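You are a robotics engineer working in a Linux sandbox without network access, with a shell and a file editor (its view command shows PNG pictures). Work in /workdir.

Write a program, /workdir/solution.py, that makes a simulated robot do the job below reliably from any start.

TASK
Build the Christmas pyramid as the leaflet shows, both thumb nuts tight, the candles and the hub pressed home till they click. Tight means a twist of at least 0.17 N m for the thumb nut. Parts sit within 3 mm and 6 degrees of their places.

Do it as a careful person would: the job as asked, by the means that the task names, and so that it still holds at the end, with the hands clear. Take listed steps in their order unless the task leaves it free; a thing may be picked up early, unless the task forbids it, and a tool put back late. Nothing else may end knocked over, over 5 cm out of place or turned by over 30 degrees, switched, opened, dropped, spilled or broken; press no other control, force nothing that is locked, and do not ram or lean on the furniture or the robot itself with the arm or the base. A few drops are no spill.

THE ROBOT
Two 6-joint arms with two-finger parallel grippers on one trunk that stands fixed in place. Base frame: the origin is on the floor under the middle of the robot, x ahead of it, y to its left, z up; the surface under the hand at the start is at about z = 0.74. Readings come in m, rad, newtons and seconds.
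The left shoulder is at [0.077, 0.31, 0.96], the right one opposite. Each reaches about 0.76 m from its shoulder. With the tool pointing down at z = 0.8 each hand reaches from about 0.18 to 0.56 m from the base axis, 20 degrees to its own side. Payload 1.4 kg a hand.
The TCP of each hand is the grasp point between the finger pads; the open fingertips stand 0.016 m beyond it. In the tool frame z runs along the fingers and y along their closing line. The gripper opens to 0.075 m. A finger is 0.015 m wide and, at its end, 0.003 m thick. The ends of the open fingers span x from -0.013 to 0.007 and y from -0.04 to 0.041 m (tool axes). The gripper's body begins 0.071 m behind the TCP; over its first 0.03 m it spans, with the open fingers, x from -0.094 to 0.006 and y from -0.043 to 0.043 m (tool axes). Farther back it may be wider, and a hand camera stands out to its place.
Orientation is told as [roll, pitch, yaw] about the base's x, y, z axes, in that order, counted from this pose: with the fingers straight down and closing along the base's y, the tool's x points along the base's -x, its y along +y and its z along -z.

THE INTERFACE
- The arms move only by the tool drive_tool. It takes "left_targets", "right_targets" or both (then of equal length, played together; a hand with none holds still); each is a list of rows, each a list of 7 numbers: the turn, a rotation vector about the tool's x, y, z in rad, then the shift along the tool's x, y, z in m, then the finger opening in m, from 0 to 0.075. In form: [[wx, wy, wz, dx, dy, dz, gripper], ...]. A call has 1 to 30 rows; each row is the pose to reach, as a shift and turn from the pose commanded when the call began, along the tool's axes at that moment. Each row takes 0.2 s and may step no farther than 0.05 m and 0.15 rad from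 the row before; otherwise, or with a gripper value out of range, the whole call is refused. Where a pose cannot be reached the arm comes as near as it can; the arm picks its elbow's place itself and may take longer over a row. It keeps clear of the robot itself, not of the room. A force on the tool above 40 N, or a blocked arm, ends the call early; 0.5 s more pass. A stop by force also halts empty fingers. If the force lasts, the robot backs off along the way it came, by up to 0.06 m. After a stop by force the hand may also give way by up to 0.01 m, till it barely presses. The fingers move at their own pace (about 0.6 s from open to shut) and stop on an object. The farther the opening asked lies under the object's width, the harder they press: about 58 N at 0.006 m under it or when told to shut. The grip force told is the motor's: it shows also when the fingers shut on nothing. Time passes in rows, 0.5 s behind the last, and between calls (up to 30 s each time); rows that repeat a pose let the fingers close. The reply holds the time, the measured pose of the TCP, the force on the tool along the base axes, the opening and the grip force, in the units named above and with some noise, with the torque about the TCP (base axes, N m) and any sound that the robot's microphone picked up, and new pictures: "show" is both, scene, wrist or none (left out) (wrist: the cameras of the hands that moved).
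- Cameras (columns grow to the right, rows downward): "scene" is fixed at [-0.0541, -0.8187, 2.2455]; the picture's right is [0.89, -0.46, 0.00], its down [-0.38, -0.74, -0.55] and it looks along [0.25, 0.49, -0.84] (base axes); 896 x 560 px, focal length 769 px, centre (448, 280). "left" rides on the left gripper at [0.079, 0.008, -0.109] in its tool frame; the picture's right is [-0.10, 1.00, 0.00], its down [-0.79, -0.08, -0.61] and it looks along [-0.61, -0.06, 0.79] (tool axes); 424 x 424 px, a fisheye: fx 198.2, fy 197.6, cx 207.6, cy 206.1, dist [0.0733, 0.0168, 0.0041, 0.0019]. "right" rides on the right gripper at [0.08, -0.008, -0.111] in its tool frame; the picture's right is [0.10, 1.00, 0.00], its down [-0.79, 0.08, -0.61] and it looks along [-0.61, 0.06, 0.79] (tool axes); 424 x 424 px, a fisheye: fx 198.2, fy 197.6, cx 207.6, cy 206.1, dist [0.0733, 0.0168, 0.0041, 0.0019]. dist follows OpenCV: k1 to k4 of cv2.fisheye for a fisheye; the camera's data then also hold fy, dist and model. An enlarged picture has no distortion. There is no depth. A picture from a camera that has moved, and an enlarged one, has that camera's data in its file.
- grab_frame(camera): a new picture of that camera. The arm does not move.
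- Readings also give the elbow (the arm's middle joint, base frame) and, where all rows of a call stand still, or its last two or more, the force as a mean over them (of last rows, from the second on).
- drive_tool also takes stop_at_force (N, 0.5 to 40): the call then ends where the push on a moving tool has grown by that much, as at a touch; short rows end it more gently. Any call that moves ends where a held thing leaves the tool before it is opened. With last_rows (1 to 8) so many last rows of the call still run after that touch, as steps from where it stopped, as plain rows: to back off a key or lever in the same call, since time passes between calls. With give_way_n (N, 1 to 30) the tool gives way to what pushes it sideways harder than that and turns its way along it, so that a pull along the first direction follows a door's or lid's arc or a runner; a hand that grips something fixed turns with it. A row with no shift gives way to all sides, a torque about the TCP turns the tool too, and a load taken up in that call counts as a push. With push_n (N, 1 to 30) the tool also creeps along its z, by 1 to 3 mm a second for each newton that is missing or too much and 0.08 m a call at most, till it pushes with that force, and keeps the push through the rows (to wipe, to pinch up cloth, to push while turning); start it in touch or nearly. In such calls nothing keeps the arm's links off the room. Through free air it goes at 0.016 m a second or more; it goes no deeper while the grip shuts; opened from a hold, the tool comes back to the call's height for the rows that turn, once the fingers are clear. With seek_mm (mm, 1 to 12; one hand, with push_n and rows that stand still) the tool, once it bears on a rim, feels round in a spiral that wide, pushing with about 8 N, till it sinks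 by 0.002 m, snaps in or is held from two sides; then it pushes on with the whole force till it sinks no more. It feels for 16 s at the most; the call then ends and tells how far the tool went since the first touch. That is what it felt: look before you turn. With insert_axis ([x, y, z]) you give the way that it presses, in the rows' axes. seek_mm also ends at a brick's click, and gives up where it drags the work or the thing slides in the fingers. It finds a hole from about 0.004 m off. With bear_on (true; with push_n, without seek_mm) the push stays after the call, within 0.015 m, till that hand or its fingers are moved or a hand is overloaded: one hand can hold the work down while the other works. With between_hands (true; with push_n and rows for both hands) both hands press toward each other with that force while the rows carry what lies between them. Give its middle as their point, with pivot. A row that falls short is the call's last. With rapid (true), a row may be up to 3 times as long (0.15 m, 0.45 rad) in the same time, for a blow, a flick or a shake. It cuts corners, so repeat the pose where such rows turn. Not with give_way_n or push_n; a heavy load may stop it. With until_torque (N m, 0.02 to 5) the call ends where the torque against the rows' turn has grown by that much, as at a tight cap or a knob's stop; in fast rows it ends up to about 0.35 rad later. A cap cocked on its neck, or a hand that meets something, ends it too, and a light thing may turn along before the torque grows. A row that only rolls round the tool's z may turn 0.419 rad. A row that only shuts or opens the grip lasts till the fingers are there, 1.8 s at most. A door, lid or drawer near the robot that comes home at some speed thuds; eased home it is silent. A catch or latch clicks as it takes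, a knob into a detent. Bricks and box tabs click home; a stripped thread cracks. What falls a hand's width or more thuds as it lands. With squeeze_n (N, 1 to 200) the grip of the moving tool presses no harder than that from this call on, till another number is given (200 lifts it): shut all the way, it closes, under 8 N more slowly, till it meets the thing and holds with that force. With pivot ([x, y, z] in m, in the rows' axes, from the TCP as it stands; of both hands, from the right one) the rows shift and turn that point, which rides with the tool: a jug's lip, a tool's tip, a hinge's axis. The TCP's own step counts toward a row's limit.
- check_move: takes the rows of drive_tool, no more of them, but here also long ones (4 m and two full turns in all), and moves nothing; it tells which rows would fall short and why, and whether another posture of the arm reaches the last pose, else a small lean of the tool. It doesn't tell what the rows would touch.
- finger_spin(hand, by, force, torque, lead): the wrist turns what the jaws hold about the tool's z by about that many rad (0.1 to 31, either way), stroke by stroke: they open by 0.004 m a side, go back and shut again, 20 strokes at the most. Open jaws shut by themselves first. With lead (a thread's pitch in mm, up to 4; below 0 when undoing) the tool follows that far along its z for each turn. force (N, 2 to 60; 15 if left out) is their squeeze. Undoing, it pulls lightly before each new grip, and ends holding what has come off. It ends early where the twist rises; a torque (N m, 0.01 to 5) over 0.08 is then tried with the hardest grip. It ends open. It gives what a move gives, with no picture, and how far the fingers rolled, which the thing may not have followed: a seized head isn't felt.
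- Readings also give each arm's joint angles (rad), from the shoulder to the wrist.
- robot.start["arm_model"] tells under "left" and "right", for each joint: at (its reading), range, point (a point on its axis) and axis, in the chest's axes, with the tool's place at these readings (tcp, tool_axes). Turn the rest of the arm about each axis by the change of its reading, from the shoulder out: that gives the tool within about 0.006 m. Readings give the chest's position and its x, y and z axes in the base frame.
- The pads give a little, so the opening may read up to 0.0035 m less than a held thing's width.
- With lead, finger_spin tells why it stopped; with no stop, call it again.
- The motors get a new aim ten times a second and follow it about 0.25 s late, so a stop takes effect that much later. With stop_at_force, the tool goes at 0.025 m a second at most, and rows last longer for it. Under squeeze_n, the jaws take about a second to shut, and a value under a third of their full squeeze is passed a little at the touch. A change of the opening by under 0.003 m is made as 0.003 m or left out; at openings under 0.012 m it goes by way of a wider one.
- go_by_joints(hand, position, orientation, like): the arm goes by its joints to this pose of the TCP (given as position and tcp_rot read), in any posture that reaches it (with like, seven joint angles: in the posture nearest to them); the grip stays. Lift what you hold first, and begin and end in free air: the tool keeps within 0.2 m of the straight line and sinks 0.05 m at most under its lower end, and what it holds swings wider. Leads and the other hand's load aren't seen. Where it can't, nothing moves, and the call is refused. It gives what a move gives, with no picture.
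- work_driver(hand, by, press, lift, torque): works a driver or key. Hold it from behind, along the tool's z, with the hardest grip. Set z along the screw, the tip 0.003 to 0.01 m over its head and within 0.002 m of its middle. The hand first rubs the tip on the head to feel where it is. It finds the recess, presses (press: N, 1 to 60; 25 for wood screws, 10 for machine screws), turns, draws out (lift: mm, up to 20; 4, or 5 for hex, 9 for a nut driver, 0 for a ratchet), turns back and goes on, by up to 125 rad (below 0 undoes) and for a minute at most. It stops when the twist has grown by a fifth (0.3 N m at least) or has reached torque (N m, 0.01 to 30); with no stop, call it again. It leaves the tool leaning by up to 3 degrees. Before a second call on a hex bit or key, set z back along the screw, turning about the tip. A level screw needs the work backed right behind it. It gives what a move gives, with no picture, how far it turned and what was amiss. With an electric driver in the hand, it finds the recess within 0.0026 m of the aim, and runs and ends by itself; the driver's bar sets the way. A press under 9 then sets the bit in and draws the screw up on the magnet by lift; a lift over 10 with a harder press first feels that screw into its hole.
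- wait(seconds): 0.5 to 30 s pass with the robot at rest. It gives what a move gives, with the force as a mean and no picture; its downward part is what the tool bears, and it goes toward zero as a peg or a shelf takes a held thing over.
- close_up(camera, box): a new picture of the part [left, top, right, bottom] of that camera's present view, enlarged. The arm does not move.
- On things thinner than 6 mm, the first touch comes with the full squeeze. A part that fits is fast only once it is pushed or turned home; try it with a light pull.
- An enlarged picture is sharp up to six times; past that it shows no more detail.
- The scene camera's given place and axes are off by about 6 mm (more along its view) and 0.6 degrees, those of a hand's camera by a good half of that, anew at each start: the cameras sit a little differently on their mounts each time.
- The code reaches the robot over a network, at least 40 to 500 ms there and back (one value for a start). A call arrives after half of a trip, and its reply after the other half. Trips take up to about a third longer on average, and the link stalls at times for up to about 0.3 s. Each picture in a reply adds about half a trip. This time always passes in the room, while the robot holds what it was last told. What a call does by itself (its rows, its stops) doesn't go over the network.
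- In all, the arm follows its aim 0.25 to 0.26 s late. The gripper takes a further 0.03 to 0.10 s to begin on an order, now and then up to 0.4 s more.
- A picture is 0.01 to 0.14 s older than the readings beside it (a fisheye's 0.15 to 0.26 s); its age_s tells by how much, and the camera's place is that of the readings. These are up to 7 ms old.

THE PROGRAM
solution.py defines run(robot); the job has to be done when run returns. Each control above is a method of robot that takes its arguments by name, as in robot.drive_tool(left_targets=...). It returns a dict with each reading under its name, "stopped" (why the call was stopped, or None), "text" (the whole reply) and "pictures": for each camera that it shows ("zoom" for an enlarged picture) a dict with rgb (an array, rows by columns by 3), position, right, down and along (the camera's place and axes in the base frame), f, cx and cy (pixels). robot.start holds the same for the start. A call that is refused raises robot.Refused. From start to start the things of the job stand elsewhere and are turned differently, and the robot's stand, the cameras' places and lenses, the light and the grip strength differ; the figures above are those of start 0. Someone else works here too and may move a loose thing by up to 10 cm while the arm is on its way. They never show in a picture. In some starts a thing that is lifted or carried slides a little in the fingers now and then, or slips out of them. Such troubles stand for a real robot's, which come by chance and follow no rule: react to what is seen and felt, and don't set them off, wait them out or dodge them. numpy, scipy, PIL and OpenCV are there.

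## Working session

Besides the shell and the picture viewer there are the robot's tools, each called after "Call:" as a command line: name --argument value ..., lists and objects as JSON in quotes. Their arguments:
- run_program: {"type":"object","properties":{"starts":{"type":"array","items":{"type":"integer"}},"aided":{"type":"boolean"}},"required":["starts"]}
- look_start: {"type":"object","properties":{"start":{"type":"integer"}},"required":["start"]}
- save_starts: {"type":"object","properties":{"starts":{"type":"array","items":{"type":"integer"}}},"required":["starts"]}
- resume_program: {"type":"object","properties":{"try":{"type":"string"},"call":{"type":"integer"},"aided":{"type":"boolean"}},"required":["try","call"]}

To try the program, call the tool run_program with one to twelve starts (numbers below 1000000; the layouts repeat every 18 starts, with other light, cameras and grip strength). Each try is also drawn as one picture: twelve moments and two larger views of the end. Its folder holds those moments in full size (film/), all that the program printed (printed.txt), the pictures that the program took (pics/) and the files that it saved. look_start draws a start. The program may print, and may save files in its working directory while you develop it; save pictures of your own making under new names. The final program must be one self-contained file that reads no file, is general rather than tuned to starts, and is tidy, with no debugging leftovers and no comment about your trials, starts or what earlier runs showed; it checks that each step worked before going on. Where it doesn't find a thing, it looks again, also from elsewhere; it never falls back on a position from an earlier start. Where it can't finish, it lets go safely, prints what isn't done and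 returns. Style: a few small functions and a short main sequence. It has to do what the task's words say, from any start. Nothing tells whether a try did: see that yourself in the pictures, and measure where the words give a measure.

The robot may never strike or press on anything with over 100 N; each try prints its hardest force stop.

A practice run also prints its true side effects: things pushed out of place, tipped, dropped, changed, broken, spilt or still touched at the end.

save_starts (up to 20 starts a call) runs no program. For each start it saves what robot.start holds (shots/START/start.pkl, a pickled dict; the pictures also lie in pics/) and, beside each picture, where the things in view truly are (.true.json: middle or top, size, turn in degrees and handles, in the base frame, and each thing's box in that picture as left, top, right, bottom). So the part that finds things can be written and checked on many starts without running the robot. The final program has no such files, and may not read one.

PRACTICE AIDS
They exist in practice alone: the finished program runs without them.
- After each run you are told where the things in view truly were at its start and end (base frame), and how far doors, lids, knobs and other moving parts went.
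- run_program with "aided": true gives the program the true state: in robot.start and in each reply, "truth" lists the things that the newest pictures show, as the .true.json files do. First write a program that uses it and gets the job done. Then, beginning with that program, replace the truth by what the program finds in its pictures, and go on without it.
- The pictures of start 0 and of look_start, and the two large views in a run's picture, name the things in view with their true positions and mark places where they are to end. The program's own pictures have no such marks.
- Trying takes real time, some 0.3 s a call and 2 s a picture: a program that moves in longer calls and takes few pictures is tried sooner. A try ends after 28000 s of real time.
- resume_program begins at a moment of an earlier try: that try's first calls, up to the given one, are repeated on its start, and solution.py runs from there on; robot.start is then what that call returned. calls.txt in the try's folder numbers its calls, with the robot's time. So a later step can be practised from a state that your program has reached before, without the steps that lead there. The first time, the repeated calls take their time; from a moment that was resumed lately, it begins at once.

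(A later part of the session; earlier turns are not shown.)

```bash
cd /workdir/dev; cat p1_maths.py p2_shapes.py p3_parts.py
```

```text
"""Builds the Christmas pyramid with two arms and their hand cameras.

Every part has a small solid model. Its edges are matched to the pictures in one
Kalman filter, which also learns how far the soft arms are from their readings.
"""
import os
os.environ.setdefault('OPENBLAS_NUM_THREADS', '1')
from itertools import product
import cv2
import numpy as np
from numpy import cos, degrees, pi, radians, sin
from numpy.linalg import inv, norm
from scipy.linalg import block_diag
from scipy.spatial import cKDTree
from scipy.spatial.transform import Rotation

cv2.setNumThreads(1)
MM = 1e-3
X, Y, Z = np.eye(3)
TABLE = 0.74
BOARD_TOP = TABLE + 16 * MM
RANDOM = np.random.default_rng(0)


# ---------------------------------------------------------------- poses

def unit(v):
    v = np.asarray(v, float)
    return v / np.maximum(norm(v, axis=-1, keepdims=True), 1e-12)


def frame(rot=None, at=(0, 0, 0)):
    pose = np.eye(4)
    if rot is not None:
        pose[:3, :3] = rot
    pose[:3, 3] = at
    return pose


def rotation(vector):
    return cv2.Rodrigues(np.array(vector, float))[0]


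def rotvec(pose):
    return Rotation.from_matrix(pose[:3, :3]).as_rotvec()


def twist_of(pose):
    return np.r_[rotvec(pose), pose[:3, 3]]


def turn(vector, about=(0, 0, 0)):
    rot = rotation(vector)
    return frame(rot, about - rot @ np.asarray(about, float))


def shift(vector):
    return frame(None, vector)


def apply(pose, points):
    return np.asarray(points, float) @ pose[:3, :3].T + pose[:3, 3]


def swing(a, b):
    """The smallest rotation vector that takes direction a to direction b."""
    axis = np.cross(a, b)
    angle = np.arctan2(norm(axis), np.dot(a, b))
    return unit(axis if norm(axis) > 1e-9 else np.cross(a, (0.6, 0.8, 0.1))) * angle


def angle_between(a, b):
    return np.arccos(np.clip(np.dot(unit(a), unit(b)), -1, 1))


def adjoint(pose):
    """Maps a small turn and shift in a frame's own axes to a twist about the origin."""
    rot, out = pose[:3, :3], np.zeros((6, 6))
    out[:3, :3] = out[3:, 3:] = rot
    out[3:, :3] = np.cross(pose[:3, 3], rot.T).T
    return out


def blend(a, b, share):
    return frame(a[:3, :3] @ rotation(share * rotvec(inv(a) @ b)), a[:3, 3] + share * (b - a)[:3, 3])



def spread(turns, shifts):
    """Six standard deviations, from degrees and millimetres."""
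    return np.r_[radians(turns) * np.ones(3), MM * np.ones(3) * shifts]


# ---------------------------------------------------------------- shapes (sizes in mm)

# Mean and spread of each material's tone: log brightness, log red/green, log green/blue.
TONES = np.array([
    [-0.05, 0.00, 0.00, 0.30, 0.025, 0.025],   # table
    [0.05, 0.25, 0.155, 0.28, 0.025, 0.035],   # pine
    [-0.10, 0.335, 0.285, 0.28, 0.03, 0.05],   # beech
    [-1.10, 1.35, 0.05, 0.40, 0.35, 0.25],     # red
    [-0.50, 0.39, 0.95, 0.42, 0.06, 0.33],     # gold
    [-0.45, 0.19, 0.10, 0.42, 0.06, 0.10],     # steel
    [-0.05, 0.16, -0.02, 0.30, 0.03, 0.04],    # snow
    [-0.20, 0.24, 0.11, 0.28, 0.035, 0.06],    # wax
    [-1.35, -0.60, 0.45, 0.35, 0.28, 0.17],    # fir
    [-0.70, 0.52, 0.52, 0.30, 0.07, 0.15],     # walnut
    [-1.40, 0.45, 0.35, 0.60, 0.45, 0.40],     # dark: burnt rims, holes
    [-1.60, 0.14, -0.03, 0.45, 0.12, 0.14],    # black
    [-0.15, 0.42, 0.70, 0.40, 0.10, 0.35],     # flame
    [0.00, 0.17, 0.01, 0.35, 0.035, 0.05]])    # paper
TABLETOP, PINE, BEECH, RED, GOLD, STEEL, SNOW, WAX, FIR, WALNUT, DARK, BLACK, FLAME, PAPER = range(14)


def circle(radius, z=0.0, at=(0, 0), sides=40):
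    a = np.arange(sides) * 2 * pi / sides
    return np.c_[at[0] + radius * cos(a), at[1] + radius * sin(a), np.full(sides, z)]


def rectangle(x0, x1, y0, y1, z=0.0):
    return np.array([[x0, y0, z], [x1, y0, z], [x1, y1, z], [x0, y1, z]], float)


class Shape:
    """A solid made of convex slices, with points along its edges and over its faces."""

    def __init__(self, step=1.5, spacing=2.5):
        self.step, self.spacing, self.edges, self.slices, self.skin = step, spacing, [], [], []

    def edge(self, a, b, normals, material, crease=False, hole=False):
        count = int(norm(b - a) / self.step + 0.6) or 1
        if norm(b - a) > 1e-6:
            points = (a + np.outer((np.arange(count) + 0.5) / count, b - a)) * MM
            facts = [*unit(b - a), *normals[0], *normals[1], material, crease, hole]
            self.edges.append(np.c_[points, np.tile(facts, (count, 1))])

    def cover(self, ring, other, normals, material):
        along, across = (np.linspace(0, 1, int(norm(d, axis=1).max() / self.spacing) + 2)[:, None, None]
                         for d in (np.roll(ring, -1, 0) - ring, other - ring))
        a, b = (r + along * (np.roll(r, -1, 0) - r) for r in (ring, other))
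        points = (a + across[..., None] * (b - a)) * MM
        normals = np.broadcast_to(normals, points.shape).reshape(-1, 3)
        self.skin.append(np.c_[points.reshape(-1, 3), normals, np.full(len(normals), material)])

    def loft(self, rings, material, side=None, creases=()):
        """Joins rings that run anticlockwise, from the bottom up."""
        rings, side = np.array(rings, float), material if side is None else side
        after = np.roll(rings, -1, 1)
        walls = unit(np.cross(after[1:] - rings[:-1], rings[1:] - after[:-1]))
        up = unit(np.cross(rings[-1], after[-1]).sum(0))
        faces = [np.tile(-up, (len(rings[0]), 1)), *walls, np.tile(up, (len(rings[0]), 1))]
        for k, ring in enumerate(rings):
            for i, corner in enumerate(ring):
                self.edge(corner, after[k, i], (faces[k][i], faces[k + 1][i]), side, k in creases)
                if k:
                    self.edge(rings[k - 1, i], corner, (faces[k][i - 1], faces[k][i]), side)
            if k and np.dot(ring[0] - rings[k - 1, 0], up) > 1e-6:
                normals = np.vstack([faces[k], up, -up])
                corners = np.vstack(rings[k - 1:k + 1]) * MM
                self.slices.append((np.c_[normals, (corners @ normals.T).max(0)], material, side))
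                self.cover(rings[k - 1], ring, faces[k], side)
        for k in (0, -1):
            self.cover(rings[k], np.tile(rings[k].mean(0), (len(rings[k]), 1)), faces[k], material)
        return self

    def lathe(self, profile, material, at=(0, 0), sides=32, creases=()):
        return self.loft([circle(r, z, at, sides) for r, z in profile], material, creases=creases)

    def box(self, x0, x1, y0, y1, z0, z1, material, pose=np.eye(4)):
        return self.loft([apply(pose, rectangle(x0, x1, y0, y1, z)) for z in (z0, z1)], material)

    def hole(self, outline, normal, material):
        for a, b in zip(outline, np.roll(outline, 1, 0)):
            self.edge(a, b, (normal, unit(outline.mean(0) - (a + b) / 2)), material, hole=True)
        return self

    def done(self):
        edges, skin = np.vstack(self.edges), np.vstack(self.skin)
        self.points, self.tangents, self.one, self.other = np.split(edges[:, :12], 4, axis=1)
        self.material, self.crease, self.is_hole = edges[:, 12].astype(int), *(edges[:, 13:].T > 0)
        most = max(len(s[0]) for s in self.slices)
        self.planes = np.array([np.vstack([p[:1]] * (most - len(p)) + [p]) for p, _, _ in self.slices], 'f4')
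        self.paint = np.array([s[1:] for s in self.slices])
        self.middle = (skin[:, :3].min(0) + skin[:, :3].max(0)) / 2
        self.radius = norm(skin[:, :3] - self.middle, axis=1).max()
        cells = np.round(skin[:, :6] / ([self.spacing * MM] * 3 + [1.5] * 3))
        self.skin = skin[np.unique(cells, axis=0, return_index=True)[1]]
        self.cloud = self.skin[:, :3]
        return self

    def cast(self, origin, rays):
        """How far each unit ray goes till it meets the solid, and what it meets."""
        reach, material = np.full(len(rays), np.inf), np.zeros(len(rays), int)
        offset = self.middle - origin
        near = np.flatnonzero(offset @ offset - np.maximum(rays @ offset, 0) ** 2 < self.radius ** 2)
        if len(near):
            normals = self.planes[..., :3]
            rate = np.tensordot(rays[near].astype('f4'), normals, (1, 2)) + np.float32(1e-9)
            crossing = (self.planes[..., 3] - normals @ origin.astype('f4')) / rate
            entries = np.where(rate < 0, crossing, np.float32(-9))
            entry = entries.max(2)
            entry[(entry > np.where(rate > 0, crossing, np.float32(9)).min(2)) | (entry < 0)] = np.inf
            first, rows = entry.argmin(1), np.arange(len(near))
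            on_wall = entries[rows, first].argmax(1) < normals.shape[1] - 2
            reach[near], material[near] = entry[rows, first], self.paint[first, on_wall.astype(int)]
        return reach, material


def base_shape():
    shape = Shape().lathe([(77.85, 0), (77.85, 12.5), (75.35, 15)], BEECH, sides=48)
    shape.lathe([(12, 15), (11, 27)], GOLD).hole(circle(3.15, 27, sides=16), Z, GOLD)
    for at in (-62, 62):
        shape.lathe([(3, 15), (3, 122.8), (1.8, 124)], STEEL, (at, 0), 24)
        shape.lathe([(8.8, 15), (11, 28)], GOLD, (0, at)).hole(circle(6.2, 28, (0, at), 24), Z, GOLD)
    return shape


def turntable_shape():
    shape = Shape().lathe([(2, 0), (3, 1), (3, 133), (2, 134)], STEEL, sides=24)
    for at in circle(29, sides=3):
        shape.lathe([(11, 21.3), (5, 33.3), (8.5, 33.3), (3.4, 44.4), (6, 44.4), (0.3, 56.8)], FIR, at, 16)
    return shape.lathe([(43.5, 10.5), (43.5, 15.2)], SNOW, sides=48)


def column_shape():
    half = [(10, -43), (10, -30.2), (7.7, -25.8), (9.4, -21), (7.5, -15.8)]
    shape = Shape().lathe(half + [(8.4, 0)] + [(r, -z) for r, z in half[::-1]], RED)
    return shape.hole(circle(3.55, 43, sides=16), Z, RED).hole(circle(3.55, -43, sides=16), -Z, RED)


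def candle_shape():
    return Shape(1).lathe([(5.9, 0), (5.9, 50.3)], WAX).lathe([(1.5, 50.3), (3.3, 55.3), (0.4, 65)], FLAME)


def bar_shape():
    corners = [(68.6, 4.6), (-68.6, 4.6), (-68.6, -4.6), (68.6, -4.6)]
    outline = np.vstack([circle(7.4, 0, at, 32)[np.arange(8 * k, 8 * k + 9) % 32] for k, at in enumerate(corners)])
    shape = Shape().loft([outline - 4.8 * Z, outline + 4.8 * Z], WALNUT)
    for x, face in product((-62, 0, 62), (-1, 1)):
        shape.hole(circle(3.7, 4.8 * face, (x, 0), 16), face * Z, WALNUT)
    return shape


def nut_shape():
    shape = Shape(1, 2).lathe([(7.6, 0), (7.6, 3), (12.3, 7.2), (12.3, 18.8), (6, 25)], GOLD, creases=(0, 4))
    return shape.hole(circle(3, sides=16), -Z, GOLD)


def hub_shape():
    shape = Shape(1).lathe([(27, 0), (27, 16.2), (26, 17.2)], RED, sides=48)
    for k in range(6):
        shape.hole(apply(turn(Z * k * pi / 3), rectangle(15.85, 22.15, -3.15, 3.15, 17.2)), Z, RED)
    shape.lathe([(6.5, 17.2), (6.5, 35), (7.9, 40.1), (0.5, 50)], GOLD)
    return shape.hole(circle(3, sides=16), -Z, RED)


def vane_shape():
    shape = Shape(1.5, 2).box(-4, 37.5, -4.35, 4.35, 0, 16.1, BEECH)
    shape.loft([rectangle(-w, w, -w, w, z) for w, z in ((2, -11), (2.8, -9.8), (2.8, 0))], BEECH)
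    blade = [(33.8, -7), (80, -20), (90, -14), (90, 14), (80, 20), (33.8, 7)]
    pitch = frame(rotation(X * pi / 6), 12 * Z)
    return shape.loft([apply(pitch, np.c_[blade, [z] * 6]) for z in (-1.5, 1.5)], PINE, DARK, creases=(0, 1))


def board_shape():
    return Shape(3, 4).box(-139, 139, -105, 105, 0, 16, PINE)


def leaflet_shape():
    shape = Shape(5, 7).box(0, 2, -213, 213, 0, 298, PAPER, turn(Y * radians(28)))
    return shape.box(0, 174, -213, 213, 0, 2, PAPER)


def finger_shape(side):
    """A finger in the tool's axes, with its pad at y = 0."""
    levels = [(-63, -91, 10, 2.8, 22), (-51, -91, 9.8, 2.8, 21.5), (-44, -65, 9.3, 2.1, 19), (-34, -47, 8.7, 1.3, 15),
              (-18, -32, 7.7, 0, 9), (-2, -18, 6.9, 0, 5.2), (16, -5.5, 6, 0, 2.7)]
    return Shape(1, 4).loft([rectangle(x0, x1, *sorted((side * y0, side * y1)), z)
                             for z, x0, x1, y0, y1 in levels], BLACK)


def palm_shape(side):
    shape = Shape(9, 11).box(-98, 10, -43, 43, -89, -62, BLACK).box(-96, -76, -20, 20, -110, -89, BLACK)
    shape.lathe([(30, -200), (30, -89)], BLACK, (-44, 0), 16)
    return shape.box(-15, 76, 8 * side - 6, 8 * side + 6, -128, -116, BLACK)


def lens_shape(side):
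    return Shape(9, 11).box(74, 100, 8 * side - 13, 8 * side + 13, -134, -108, BLACK)


SHAPES = {make.__name__[:-6]: make().done() for make in (
    base_shape, turntable_shape, column_shape, candle_shape, bar_shape, nut_shape, hub_shape, vane_shape,
    board_shape, leaflet_shape)}
```

```bash
cd /workdir/dev; cat p4_filter.py p5_vision.py
```

```text
# ---------------------------------------------------------------- the filter

class Belief:
    """The joint covariance of all bodies' small errors."""

    def __init__(self):
        self.cov, self.bodies = np.zeros((0, 0)), []

    def add(self, body, doubt):
        self.cov = block_diag(self.cov, np.diag(np.square(doubt)))
        self.bodies.append(body)
        return slice(len(self.cov) - len(doubt), len(self.cov))

    def estimates(self):
        return [body.local for body in self.bodies]

    def step(self, estimates, change):
        for body, local in zip(self.bodies, estimates):
            body.local = body.stepped(local, change[body.slot])

    def absorb(self, estimates, link, information, pull):
        """Takes in a measurement of link @ errors that is given by its normal equations."""
        shared = self.cov @ link.T
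        gain = shared @ inv(np.eye(len(link)) + information @ link @ shared)
        self.step(estimates, gain @ pull)
        self.cov -= gain @ information @ shared.T
        self.cov = (self.cov + self.cov.T) / 2


class Body:
    """Something with an uncertain pose in the frame of its parent, or of the room."""

    def __init__(self, belief, local, doubt, parent=None):
        self.belief, self.local, self.parent = belief, local, parent
        self.slot = belief.add(self, doubt)

    @property
    def pose(self):
        return self.parent.pose @ self.local if self.parent else self.local

    def stepped(self, local, change):
        return local @ frame(rotation(change[:3]), change[3:])

    def twist(self):
        """How each error in the belief moves this body."""
        twist = self.parent.twist() if self.parent else np.zeros((6, len(self.belief.cov)))
        twist[:, self.slot] += adjoint(self.pose)
        return twist

    def link(self, other):
        """How each error moves this body against another one, in its own axes."""
        return adjoint(inv(self.pose)) @ (self.twist() - (other.twist() if other else 0))

    def loosen(self, doubt, about=None):
        axes = np.eye(6) if about is None else adjoint(inv(self.pose) @ about)
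        self.belief.cov[self.slot, self.slot] += axes @ np.diag(np.square(doubt)) @ axes.T

    def fade(self, share):
        self.belief.cov[self.slot] *= share
        self.belief.cov[:, self.slot] *= share

    def put(self, local, doubt, parent=None):
        self.local, self.parent = local, parent
        self.fade(0)
        self.loosen(doubt)

    def attach(self, parent):
        change = np.eye(len(self.belief.cov))
        change[self.slot] = self.link(parent)
        self.belief.cov = change @ self.belief.cov @ change.T
        self.local, self.parent = inv(parent.pose) @ self.pose if parent else self.pose, parent

    def tie(self, pose, doubt, other=None):
        """Takes in that the body is at this pose, as far as the doubt in its own axes allows."""
        weight = np.diag(doubt ** -2.0)
        self.belief.absorb(self.belief.estimates(), self.link(other), weight, weight @ twist_of(inv(self.pose) @ pose))


class Part(Body):
    def __init__(self, belief, kind, shape=None):
        super().__init__(belief, np.eye(4), np.zeros(6))
        self.kind, self.shape, self.known, self.fitted = kind, shape or SHAPES[kind], False, False

    @property
    def middle(self):
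        return apply(self.pose, self.shape.middle)

    @property
    def cloud(self):
        return apply(self.pose, self.shape.cloud)

    @property
    def solid(self):
        return self.shape, self.pose


# ---------------------------------------------------------------- pictures

def tone_of(rgb):
    red, green, blue = np.moveaxis(np.log(rgb + np.float32(8)), -1, 0)
    return np.stack([(red + green + blue) / 3, red - green, green - blue], -1)


def table_tone(rgb):
    """The tone of the green table top, against which all other tones are told."""
    tone = tone_of(cv2.blur(rgb, (5, 5)).astype('f4'))
    green = tone[(tone[..., 0] > 4.6) & (tone[..., 1] < -0.02) & (tone[..., 1] > -0.25)]
    return np.r_[5.14, np.median(green[:, 1:], axis=0)].astype('f4') if len(green) > 500 else None


def likeness(tone, material):
    mean, width = TONES[material, :3], TONES[material, 3:] + (0, 0.02, 0.03)
    return (1 + np.square((tone - mean) / width).sum(-1) / 8) ** -2


class View:
    """One picture with its lens; the camera is a body whose pose the filter keeps."""

    def __init__(self, picture, camera=None, white=0):
        self.camera, self.white, self.rgb = camera, white, picture['rgb']
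        self.focal = np.array([picture['f'], picture.get('fy', picture['f'])])
        self.centre = np.array([picture['cx'], picture['cy']]) - 0.5
        self.size = np.array(self.rgb.shape[1::-1])
        self.bend = np.array(picture['dist']) if picture.get('model') == 'fisheye' else None
        self.smooth = cv2.GaussianBlur(self.rgb.astype('f4'), (0, 0), 0.7)

    def warp(self, theta):
        return theta * np.polyval([*self.bend[::-1], 1], theta ** 2)

    def project(self, local):
        if self.bend is None:
            return self.centre + self.focal * local[..., :2] / np.maximum(local[..., 2:], 1e-3)
        off = np.hypot(local[..., :1], local[..., 1:2]) + 1e-12
        return self.centre + self.focal * local[..., :2] / off * self.warp(np.arctan2(off, local[..., 2:]))

    def rays(self, pixels):
        flat = (pixels - self.centre) / self.focal
        if self.bend is None:
            return unit(np.c_[flat, np.ones(len(flat))])
        table = np.linspace(0, 1.6, 800)
        theta = np.interp(norm(flat, axis=1), self.warp(table), table)[:, None]
        return np.c_[unit(flat) * sin(theta), cos(theta)]

    def holds(self, pixels, margin=3):
        inside = ((pixels > margin) & (pixels < self.size - 1 - margin)).all(-1)
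        return inside if self.bend is None else inside & (norm(pixels - self.centre, axis=-1) < 225)

    def colours(self, pixels):
        return cv2.remap(self.smooth, pixels.astype('f4'), None, cv2.INTER_LINEAR, borderMode=cv2.BORDER_REPLICATE)


def cast(solids, origin, rays):
    """Distance, material and number of the first solid along each ray; the table is number -1."""
    reach = np.where(rays[:, 2] < -0.02, (TABLE - origin[2]) / np.minimum(rays[:, 2], -0.02), 9.0)
    material, number = np.full(len(rays), TABLETOP), np.full(len(rays), -1)
    for k, (shape, pose) in enumerate(solids):
        found, paint = shape.cast(pose[:3, :3].T @ (origin - pose[:3, 3]), rays @ pose[:3, :3])
        nearer = found < reach
        reach[nearer], material[nearer], number[nearer] = found[nearer], paint[nearer], k
    return reach, material, number


class Outline:
    """The edge points of one solid that a view should show, with their normals in the picture."""

    def __init__(self, view, shape, pose, solids):
        self.view, eye = view, view.camera.pose
        local = inv(eye) @ pose
        sight = unit(apply(inv(local), (0, 0, 0)) - shape.points)
        one, other = (np.einsum('ij,ij->i', normal, sight) for normal in (shape.one, shape.other))
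        rim = (one * other < 0) & ~shape.is_hole
        keep = np.flatnonzero(rim | (np.where(shape.is_hole, one, np.minimum(one, other) * shape.crease) > 0.15))
        points = apply(local, shape.points[keep])
        pixels = view.project(points)
        seen = np.flatnonzero(view.holds(pixels) & (points[:, 2] > 0.02))
        gap = np.clip(np.ptp(pixels[seen], axis=0).max() / 35, 2, 8) if len(seen) else 1
        seen = seen[np.unique(np.round(pixels[seen] / gap) @ (1, 4096), return_index=True)[1]]
        keep, points, pixels = keep[seen], points[seen], pixels[seen]
        hole = shape.is_hole[keep]
        slope = np.stack([view.project(points + 1e-5 * axis) - pixels for axis in local[:3, :3].T], -1) / 1e-5
        along = np.einsum('nij,nj->ni', slope, shape.tangents[keep])
        normal = unit(along[:, ::-1] * (1, -1))
        gain = np.einsum('ni,nij->nj', normal, slope)
        outward = shape.other[keep] + shape.one[keep] * ~hole[:, None]
        sign = np.where(np.einsum('nj,nj->n', gain, outward) < 0, -1, 1)[:, None]
        normal, gain, scale = normal * sign, gain * sign, norm(gain, axis=1)
        reach, behind, _ = cast(solids, eye[:3, 3], view.rays(pixels + 1.5 * normal) @ eye[:3, :3].T)
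        slack = 0.5 * MM + np.where(rim[keep], 1.5, 7) / scale
        ok = (reach > norm(points, axis=1) - slack) & (norm(along, axis=1) > 0.25 * scale)
        self.index, self.pixels, self.normal, self.scale = keep[ok], pixels[ok], normal[ok], scale[ok]
        self.inside, self.outside = shape.material[self.index], np.where(hole, DARK, behind)[ok]
        self.rows = np.c_[np.cross(shape.points[self.index], gain[ok]), gain[ok]]
        self.sight = apply(inv(local), (0, 0, 0)) - shape.middle

    def edges(self, reach):
        """Where edges cross each normal within reach, in pixels, and how well they suit the outline."""
        steps, side = np.arange(-reach - 2, reach + 3), self.normal[:, None, ::-1] * (1, -1)
        line = self.pixels[:, None] + steps[:, None] * self.normal[:, None]
        rgb = sum(self.view.colours(line + k * side) for k in (-1.2, 0, 1.2)) / 3
        tone = tone_of(rgb) - self.view.white
        rise = norm(rgb[:, 2:] - rgb[:, :-2], axis=-1)
        before, here, after = rise[:, :-2], rise[:, 1:-1], rise[:, 2:]
        peak = (here >= after) & (here > before)
        place = steps[2:-2] + peak * 0.5 * (before - after) / np.minimum(before - 2 * here + after, -1e-6)
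        jump = norm((tone[:, 3:-1] - tone[:, 1:-3]) * (0.45, 1, 1), axis=-1)
        inside, outside = likeness(tone[:, :-4], self.inside[:, None]), likeness(tone[:, 4:], self.outside[:, None])
        return place, peak * np.clip((jump - 0.012) / 0.1, 0, 1) * (0.08 + inside) * (0.25 + 0.75 * outside)


def best_step(rows, strength, mean, cov, blur):
    """Samples the motions that the belief allows for the one that puts most points on edges."""
    values, vectors = np.linalg.eigh(cov)
    root = vectors * np.sqrt(np.maximum(values, 0))
    moves, reach = (rows @ root).astype('f4'), strength.shape[1] // 2
    starts = (rows @ mean + reach + 0.5).astype('f4')
    centre, width, lines = np.zeros(len(mean)), np.eye(len(mean)), np.arange(len(rows)) * (2 * reach + 1)
    for sigma in np.geomspace(max(blur, 1.3), 1.3, 5):
        near = cv2.GaussianBlur(strength.astype('f4'), (0, 1), sigma, borderType=cv2.BORDER_CONSTANT)
        merit = np.log(0.06 + near * (2.5 * sigma)).ravel() * min(1, 60 / len(rows))
        tries = centre + RANDOM.standard_normal((500, len(mean))) @ width.T
        places = np.clip(starts + tries.astype('f4') @ moves.T, 0, 2 * reach).astype(int)
        score = merit[lines + places].sum(1) - 0.5 * np.square(tries).sum(1)
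        best = tries[np.argsort(-score)[:25]]
        centre = (best.mean(0) + best[0]) / 2
        width = np.linalg.cholesky(0.85 * np.cov(best.T) + 0.15 * width @ width.T + 1e-9 * np.eye(len(mean)))
    return mean + root @ best[0]


class Fit:
    """Moves the estimates till a part's outline lies on the edges in some views; can be kept or undone."""

    def __init__(self, world, part, views):
        self.belief, self.part, self.before = world.belief, part, world.belief.estimates()
        self.change, self.share, self.count = np.zeros(len(self.belief.cov)), 0.0, 0
        for stage in range(5):
            solids = world.solids()
            outlines = (Outline(view, part.shape, part.pose, solids) for view in views)
            self.outlines = [outline for outline in outlines if len(outline.rows) >= 10]
            if not self.outlines:
                self.share, self.count = 0.0, 0
                break
            if self.improve(0.4 ** stage) < 0.7 + 0.3 * stage:
                break

    def improve(self, trust):
        self.link = np.vstack([self.part.link(outline.view.camera) for outline in self.outlines])
        rows = block_diag(*(outline.rows for outline in self.outlines))
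        shared = self.belief.cov @ self.link.T
        cov, mean, one = self.link @ shared, -self.link @ self.change, np.eye(len(self.link))
        doubt = trust * np.sqrt(np.mean(np.sum(rows @ cov * rows, axis=1)))
        found = [outline.edges(int(np.clip(4 * doubt, 5, 70))) for outline in self.outlines]
        place, strength = (np.vstack(column) for column in zip(*found))
        step = best_step(rows, strength, mean * (trust == 1), cov * trust ** 2, doubt / 2) if doubt > 1.2 else 0 * mean
        noise = np.concatenate([(0.5 ** 2 + (0.08 * MM * o.scale) ** 2) * max(1, len(o.rows) / 30)
                                for o in self.outlines])
        for sigma in (2.2, 1.6, 1.2, 1.0, 1.0):
            match = strength * np.exp(-0.5 * np.square((place - (rows @ step)[:, None]) / sigma))
            total = match.sum(1)
            weight, offset = total / (total + 0.03), (match * place).sum(1) / (total + 1e-9)
            self.information = rows.T * (weight / noise) @ rows
            self.pull = rows.T @ (weight / noise * offset) - self.information @ mean
            gain = np.linalg.solve(one + self.information @ cov, self.pull)
            step = mean + cov @ gain
        self.change = shared @ gain
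        self.belief.step(self.before, self.change)
        plain = np.concatenate([np.where(o.inside == o.outside, 0.3, 1) for o in self.outlines])
        self.share, self.count = np.average(total / (total + 0.06), weights=plain), len(rows)
        self.surprise = np.sqrt(max(gain @ cov @ gain, 0))
        return np.sqrt(np.mean(np.square(rows @ step)))

    def keep(self):
        """The models' sizes are not exact, so the distance from the camera counts for less."""
        floors = [np.diag(spread(0.08, 0.08) ** 2) + block_diag(np.zeros((3, 3)), np.outer(o.sight, o.sight))
                  * (0.13 * MM / self.part.shape.radius) ** 2 for o in self.outlines]
        soften = inv(np.eye(len(self.link)) + self.information @ block_diag(*floors))
        self.belief.absorb(self.before, self.link, soften @ self.information, soften @ self.pull)

    def undo(self):
        self.belief.step(self.before, 0 * self.change)
```

```bash
cd /workdir/dev; cat p6_arm.py p7_world.py
```

```text
# ---------------------------------------------------------------- the arms

DOWN = np.diag([-1.0, 1, -1])
JOINT_PLACES = np.array([[0.06, 0, 0], [0.08, 0, 0], [0.08, 0, 0.264], [0.325, 0, 0.324], [0.325, 0, 0.25],
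                         [0.325, 0, 0.2147]])
JOINT_ZERO = np.array([0, 0, pi / 2, pi / 2, pi / 2, 0])
JOINT_LOW = np.array([-1.5, -1.0, 0.45, -1.536, 0.035, -2.059])
JOINT_HIGH = np.array([1.5, 2.06, 3.05, 1.536, 3.107, 2.059])
STIFFNESS = np.array([80.0, 80, 80, 10, 10, 10])
BALL = unit([corner for corner in product((-1, 0, 1), repeat=3) if any(corner)])


def tool_pose(position, roll=0, pitch=0, yaw=0):
    return frame(Rotation.from_euler('xyz', (roll, pitch, yaw)).as_matrix() @ DOWN, position)


class Linkage(Body):
    """An arm's joints. Its estimates: each joint's offset, sag under weight and play, and the shoulder's shift."""

    def __init__(self, belief, side, chest):
        guess = np.r_[np.zeros(6), 0, 2, 1.5, 10, 10, 0, 2, 0, 0, 0, 1.5, 1.2, 0, 0, 0] * 1e-3
        doubt = np.r_[15, 15, 15, 35, 35, 35, 0, 1, 1, 6, 8, 0, 1, 0.6, 0.6, 1, 1.5, 1.5, 2, 2, 2] * 1e-3
        super().__init__(belief, guess, doubt)
        self.side, self.shoulder = side, chest + 0.3 * side * Y
        self.axes = np.array([-side * Z, Y, Y, Y, side * X, side * Z])
        self.cached = None, None

    def stepped(self, local, change):
        return local + change

    def chain(self, joints):
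        """The tool's pose, and a point on each joint's axis with its direction."""
        pose, places, axes = shift(self.shoulder), [], []
        for place, axis, angle in zip(JOINT_PLACES, self.axes, joints - JOINT_ZERO):
            places.append(apply(pose, place))
            axes.append(pose[:3, :3] @ axis)
            pose = pose @ turn(axis * angle, place)
        return pose @ frame(DOWN, (0.281, 0, 0.0837)), np.array(places), np.array(axes)

    def solve(self, pose):
        """The joints for a pose of the tool; where it is too far, the elbow comes out straight."""
        wrist = apply(pose, (-0.044, 0, -0.1663)) - self.shoulder - JOINT_PLACES[0]
        heading = np.arctan2(wrist[1], wrist[0])
        rest = rotation(-heading * Z) @ pose[:3, :3] @ DOWN
        pitch, roll, spin = np.arctan2(rest[0, 2], rest[2, 2]), -np.arcsin(rest[1, 2]), np.arctan2(*rest[1, :2])
        out, up = np.hypot(*wrist[:2]) - 0.02 + 0.074 * sin(pitch), wrist[2] + 0.074 * cos(pitch)
        upper, fore = 0.264, np.hypot(0.245, 0.06)
        bend = np.arccos(np.clip((out ** 2 + up ** 2 - upper ** 2 - fore ** 2) / (2 * upper * fore), -1, 1))
        lean = np.arctan2(out, up) - np.arctan2(fore * sin(bend), upper + fore * cos(bend))
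        elbow = bend + np.arctan2(0.06, 0.245)
        return np.array([-self.side * heading, lean, elbow, pitch + pi - lean - elbow,
                         pi / 2 + self.side * roll, self.side * spin])

    def bends(self, joints, play):
        """How much each estimate turns each joint."""
        tool, places, axes = self.chain(joints)
        middles = [*((places[1:3] + places[2:4]) / 2), places[3], places[4], apply(tool, (-0.044, 0, -0.1))]
        weights = -9.81 * np.outer([1.0, 0.9, 0.4, 0.45, 0.8], Z)
        load = [np.cross(middles[max(j - 1, 0):] - places[j], weights[max(j - 1, 0):]).sum(0) @ axes[j]
                for j in range(6)]
        return np.hstack([np.eye(6), np.diag(load), -np.diag(play)])

    def read(self, joints, reading, play):
        self.joints, self.reading, self.play = joints, reading, play
        self.bending, self.cached = self.bends(joints, play), (None, None)
        self.remainder = inv(self.chain(joints)[0]) @ reading

    def bent(self):
        if self.cached[0] is not self.local:
            self.cached = self.local, self.chain(self.joints + self.bending @ self.local[:18])
        return self.cached[1]

    @property
    def pose(self):
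        return shift(self.local[18:]) @ self.bent()[0] @ self.remainder

    def twist(self):
        _, places, axes = self.bent()
        twist = np.zeros((6, len(self.belief.cov)))
        twist[:, self.slot] = np.c_[np.c_[axes, np.cross(places, axes)].T @ self.bending, np.eye(6)[:, 3:]]
        return twist

    def reading_for(self, true, play=np.zeros(6)):
        return true - self.bends(true, play) @ self.local[:18]


def slack_after(state, steps, gap):
    """Which side of its gap each joint lies on after each step."""
    states = []
    for step in steps:
        state = np.clip(state + step / gap, -1, 1)
        states.append(state)
    return np.array(states)


class Arm:
    def __init__(self, robot, belief, name):
        self.robot, self.name, self.side = robot, name, 1 if name == 'left' else -1
        self.linkage = Linkage(belief, self.side, np.array(robot.start['chest position']))
        self.hand = Body(belief, np.eye(4), spread(0.2, 0.8), self.linkage)
        self.linkage.read(*self.posture(robot.start), np.zeros(6))
        self.note(robot.start)
        self.aim, self.sure, self.opening, self.held = self.linkage.reading, False, self.width, None
        self.lag, self.droop = np.array([4.4, 12, 9, 9, 10, 7]) * 1e-3, np.array([0, -2, 0, 0, 0, 0]) * 1e-3
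        picture = robot.start['pictures'][name]
        axes = Rotation.from_matrix(np.c_[picture['right'], picture['down'], picture['along']]).as_matrix()
        self.camera = Body(belief, inv(self.aim) @ frame(axes, picture['position']), spread(0.4, 3), self.hand)
        self.lens, self.white = View(picture), table_tone(picture['rgb'])
        self.fingers = [Part(belief, 'finger', finger_shape(side).done()) for side in (-1, 1)]
        self.palm, self.casing = palm_shape(self.side).done(), lens_shape(self.side).done()
        self.place_fingers()

    @property
    def pose(self):
        return self.hand.pose

    @property
    def joints(self):
        return self.solve(self.pose)

    @property
    def motors(self):
        return self.linkage.solve(self.linkage.reading)

    def solve(self, pose):
        return self.linkage.solve(shift(-self.linkage.local[18:]) @ pose @ inv(self.hand.local))

    def pose_at(self, joints):
        return shift(self.linkage.local[18:]) @ self.linkage.chain(joints)[0] @ self.hand.local

    def leeway(self, pose):
        """How far the joints are from their limits at a pose; below zero it is out of reach."""
        motors = self.solve(pose) - self.linkage.bending @ self.linkage.local[:18]
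        return min((motors - JOINT_LOW).min(), (JOINT_HIGH - motors).min()) - 0.03

    def posture(self, reply):
        joints = np.delete(reply[self.name + '_joint angles'], 2)
        told = tool_pose(reply[self.name + '_position'], *reply[self.name + '_tcp_rot'])
        return joints, frame(blend(told, self.linkage.chain(joints)[0], 0.5)[:3, :3], told[:3, 3])

    def note(self, reply):
        self.reply, self.width = reply, reply[self.name + '_gripper_width']
        self.force = np.array(reply[self.name + '_force'])

    def place_fingers(self):
        for side, finger in zip((-1, 1), self.fingers):
            finger.put(shift(side * self.width / 2 * Y), spread(0.05, (0.1, 0.3, 0.1)), self.hand)

    def moved(self, reply, path=()):
        """Takes in the readings after a move along a path of joint angles."""
        joints, reading = self.posture(reply)
        steps = np.diff([self.motors, *path, self.linkage.solve(reading)], axis=0)
        self.linkage.read(joints, reading, slack_after(self.linkage.play, steps, 0.003)[-1])
        kept = np.exp(-norm(steps.sum(0)) / 0.5)
        self.hand.local = blend(np.eye(4), self.hand.local, kept)
        self.hand.fade(kept)
        self.hand.loosen(np.hypot(np.sqrt(1 - kept ** 2) * spread(0.2, 0.8), spread(0.06, 0.15)))
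        self.note(reply)
        self.place_fingers()

    def drive(self, aims, path=(), **options):
        """Tells the arm some joint angles, one for each row."""
        poses = [self.linkage.chain(joints)[0] for joints in np.clip(aims, JOINT_LOW, JOINT_HIGH)]
        for start in range(0, len(poses), 30):
            rows = [[*map(float, twist_of(inv(self.aim) @ pose)), float(self.opening)] for pose in poses[start:][:30]]
            reply = self.robot.drive_tool(**{self.name + '_targets': rows}, **options)
            self.aim = poses[start:][:30][-1]
            dev_call(self, poses, options, reply)  #DEV
            if reply['stopped']:
                return self.interrupted(reply)
        self.moved(reply, path)
        return reply

    def interrupted(self, reply):
        self.moved(reply)
        self.hand.loosen(spread(0.3, 1))
        self.aim, self.sure = self.linkage.reading, False
        return reply

    def pin_aim(self):
        """Rows count from the pose last told, so after a stop that pose is told anew."""
        angles = Rotation.from_matrix(self.aim[:3, :3] @ DOWN).as_euler('xyz')
        reply = self.robot.go_by_joints(hand=self.name, position=self.aim[:3, 3].tolist(), orientation=angles.tolist())
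        dev_call(self, [self.aim], dict(pin=1), reply)  #DEV
        self.moved(reply)
        self.sure = not reply['stopped']

    @property
    def lead(self):
        return self.linkage.solve(self.aim) - self.motors

    def follow(self, path, rest=0, free=True, **options):
        """Drives along true joint angles, leading each motor by the lag of its friction, which it learns."""
        steps = np.diff([self.joints, *path], axis=0)
        plays = slack_after(self.linkage.play, steps, 0.003)
        motors = np.array([self.linkage.reading_for(*state) for state in zip(path, plays)])
        sides = slack_after(np.clip((self.lead - self.droop) / self.lag, -1, 1), steps, 0.0015)
        aims = motors + self.droop + sides * self.lag
        reply = self.drive([*aims, *aims[-1:].repeat(rest, 0)], motors[:-2], **options)
        miss = self.lead - self.droop - sides[-1] * self.lag
        dev_log('     miss', (miss * 1000).round(0), sides[-1].round(1), (self.pose - self.pose_at(path[-1]))[:3, 3] * 1000)  #DEV
        if free and self.sure:
            telling = (np.abs(slack_after(np.zeros(6), steps, 0.012)[-1]) == 1) * np.clip(miss, -0.008, 0.008)
            self.lag = np.maximum(self.lag + 0.1 * telling * sides[-1], 0.002)
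            self.droop = self.droop + 0.1 * telling
        return reply

    def press(self, force, at):
        """Pushes straight down with a point of the tool, then eases off again."""
        _, places, axes = self.linkage.chain(self.joints)
        torques = np.cross(axes, at - places) @ (-force * Z)
        lead = torques / STIFFNESS + self.lag * np.clip(torques / STIFFNESS / self.lag, -1, 1)
        rise = np.linspace(0, 1, int(np.abs(lead).max() / 0.035) + 3)[1:]
        return self.drive(self.motors + self.droop + np.outer([*rise, 1, 1, *rise[-2::-1], 0, 0], lead))

    def slide(self, *poses, pace=10 * MM, **options):
        """Moves the tool along straight lines."""
        path = []
        for a, b in zip([self.pose, *poses], poses):
            count = int(max(norm((b - a)[:3, 3]) / pace, norm(rotvec(inv(a) @ b)) / 0.07)) + 2
            path += [self.solve(blend(a, b, share)) for share in np.linspace(0, 1, count + 1)[1:]]
        return self.follow(path, **options)

    def sweep(self, corners, **options):
        """Moves by the joints through some postures, starting and ending gently."""
        corners = np.array([self.joints, *corners])
        fine = np.vstack([np.linspace(a, b, 12, endpoint=False) for a, b in zip(corners, corners[1:])] + [corners[-1]])
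        poses = [self.pose_at(joints) for joints in fine]
        rows = np.cumsum([0] + [max(norm((b - a)[:3, 3]) / 0.03, norm(rotvec(inv(a) @ b)) / 0.1) + 1e-6
                                for a, b in zip(poses, poses[1:])])
        speeds = np.r_[0.4, np.ones(int(rows[-1])), 0.6, 0.25]
        marks = np.cumsum(speeds) / speeds.sum() * rows[-1]
        return self.follow(np.transpose([np.interp(marks, rows, joint) for joint in fine.T]), **options)

    def grip(self, opening, **options):
        self.opening = np.clip(opening, 0, 0.075)
        return self.drive([self.motors + self.droop], **options)

    def solids(self):
        return [(self.palm, self.pose)] + [finger.solid for finger in self.fingers]

    def balls(self, joints):
        """Middles of balls that hold the links from the elbow to the wrist."""
        _, places, axes = self.linkage.chain(joints)
        return np.vstack([np.linspace(places[2], places[3], 7),
                          np.linspace(places[4], places[4] + 0.06 * self.side * axes[4], 3)])

    def skin(self, opening):
        """Points over the hand in the tool's axes."""
        fingers = [finger.shape.cloud + side * opening / 2 * Y for side, finger in zip((-1, 1), self.fingers)]
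        return np.vstack([*fingers, self.palm.cloud, self.casing.cloud])

    def obstacle(self):
        balls = self.balls(self.joints)[:, None] + 0.055 * BALL
        return np.vstack([apply(self.pose, self.skin(self.width)), balls.reshape(-1, 3)])


# ---------------------------------------------------------------- the world

KIT = dict(board=2, leaflet=1, base=1, turntable=1, bar=1, hub=1, column=2, vane=6, candle=2, nut=2)
GOOD_FIT = 0.55


class Trouble(Exception):
    """A step did not work."""


class World:
    def __init__(self, robot):
        self.robot, self.belief = robot, Belief()
        self.arms = self.left, self.right = [Arm(robot, self.belief, name) for name in ('left', 'right')]
        self.parts = [Part(self.belief, kind) for kind, count in KIT.items() for _ in range(count)]
        self.base = self.all('base')[0]

    def all(self, kind):
        return [part for part in self.parts if part.kind == kind]

    def known(self):
        return [part for part in self.parts if part.known]

    def other(self, arm):
        return self.left if arm is self.right else self.right

    def solids(self, but=None):
        return [part.solid for part in self.known() if part is not but] + self.left.solids() + self.right.solids()

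    def shoot(self, arm, points=None):
        """A new picture of a hand's camera, enlarged round some points if they are given."""
        if points is None:
            return View(self.robot.grab_frame(camera=arm.name)['pictures'][arm.name], arm.camera, arm.white)
        pixels = arm.lens.project(apply(inv(arm.camera.pose), points))
        side = int(np.clip(np.ptp(pixels, axis=0).max() + 16, 72, 280))
        left, top = np.clip((pixels.min(0) + pixels.max(0) - side) / 2, 2, arm.lens.size - side - 2).astype(int).tolist()
        reply = self.robot.close_up(camera=arm.name, box=[left, top, left + side, top + side])
        return View(reply['pictures']['zoom'], arm.camera, arm.white)

    def see(self, views, parts):
        """Fits parts to views, one after the other; tells which of them were found there."""
        found = []
        for part in parts:
            fit = Fit(self, part, views)
            dev_fit(self, fit)  #DEV
            if fit.share > GOOD_FIT:
                fit.keep()
                found.append(part)
            else:
                fit.undo()
        dev_views(self, views, parts)  #DEV
        return found


class Room:
    """What one arm must keep clear of, as things stand now."""

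    def __init__(self, world, arm, ignore=()):
        self.arm, self.skins = arm, {}
        clouds = [part.cloud for part in world.known() if part is not arm.held and part not in ignore]
        self.tree = cKDTree(np.vstack(clouds + [world.other(arm).obstacle()]), balanced_tree=False)
        self.load = apply(arm.held.local, arm.held.shape.cloud[::3]) if arm.held else None

    def distances(self, points):
        nearest = self.tree.query(points, distance_upper_bound=0.025)[0]
        return np.minimum(np.minimum(nearest, 0.025), np.minimum(points[:, 2] - TABLE + MM, points[:, 0] - 0.11))

    def gap(self, pose, opening, loaded=False):
        """The arm's least distance from things beyond a margin, which grows away from the fingertips."""
        if opening not in self.skins:
            skin = self.arm.skin(opening)
            self.skins[opening] = skin, np.clip(0.07 * norm(skin * (1, 0, 1) - 0.016 * Z, axis=1) + 2 * MM, 0, 0.011)
        skin, margin = self.skins[opening]
        gaps = [self.distances(apply(pose, skin)) - margin,
                self.tree.query(self.arm.balls(self.arm.solve(pose)), distance_upper_bound=0.08)[0] - 0.05]
        if loaded and self.load is not None:
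            gaps.append(self.distances(apply(pose, self.load)) - 3 * MM)
        return min(gap.min() for gap in gaps)

    def passable(self, corners, opening, end_gaps):
        """Whether a way by the joints is free; more room is asked for away from its ends."""
        corners = np.array(corners)
        way = np.vstack([np.linspace(a, b, int(np.abs(b - a) @ (25, 25, 20, 14, 12, 7)) + 3)[1:]
                         for a, b in zip(corners, corners[1:])])[:-1]
        for joints in way[RANDOM.permutation(len(way))]:
            wanted = min(0.012, *(gap - MM + 0.02 * norm(joints - end) for gap, end in zip(end_gaps, corners[[0, -1]])))
            if self.gap(self.arm.pose_at(joints), opening, True) < wanted:
                return False
        return True


def travel(world, arm, pose, opening=None, rest=1):
    """Takes the hand to a pose by a free way, with its fingers going to an opening."""
    if not arm.sure:
        arm.pin_aim()
    room, start, end = Room(world, arm), arm.joints, arm.solve(pose)
    opening = arm.opening if opening is None else opening
    widest = max(arm.width, opening)
    end_gaps = [min(room.gap(at, widest, True), 4 * MM) for at in (arm.pose, pose)]
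    for attempt in range(80):
        lift = np.array([0, -0.25, -0.6, 0.5, 0, 0]) * 0.12 * min(attempt, 6)
        stray = RANDOM.standard_normal((2, 6)) * min(0.012 * max(attempt - 6, 0), 0.4)
        vias = np.clip([start, end] + lift + stray, JOINT_LOW + 0.12, JOINT_HIGH - 0.12)
        corners = [*vias, end] if attempt else [end]
        if room.passable([start, *corners], widest, end_gaps):
            break
    else:
        raise Trouble(f'the {arm.name} hand has no free way')
    dev_log('travel', arm.name, attempt, np.array(end_gaps) * 1000)  #DEV
    arm.opening = opening
    if arm.sweep(corners, rest=rest)['stopped']:
        raise Trouble(f'the {arm.name} hand was stopped on its way')
```

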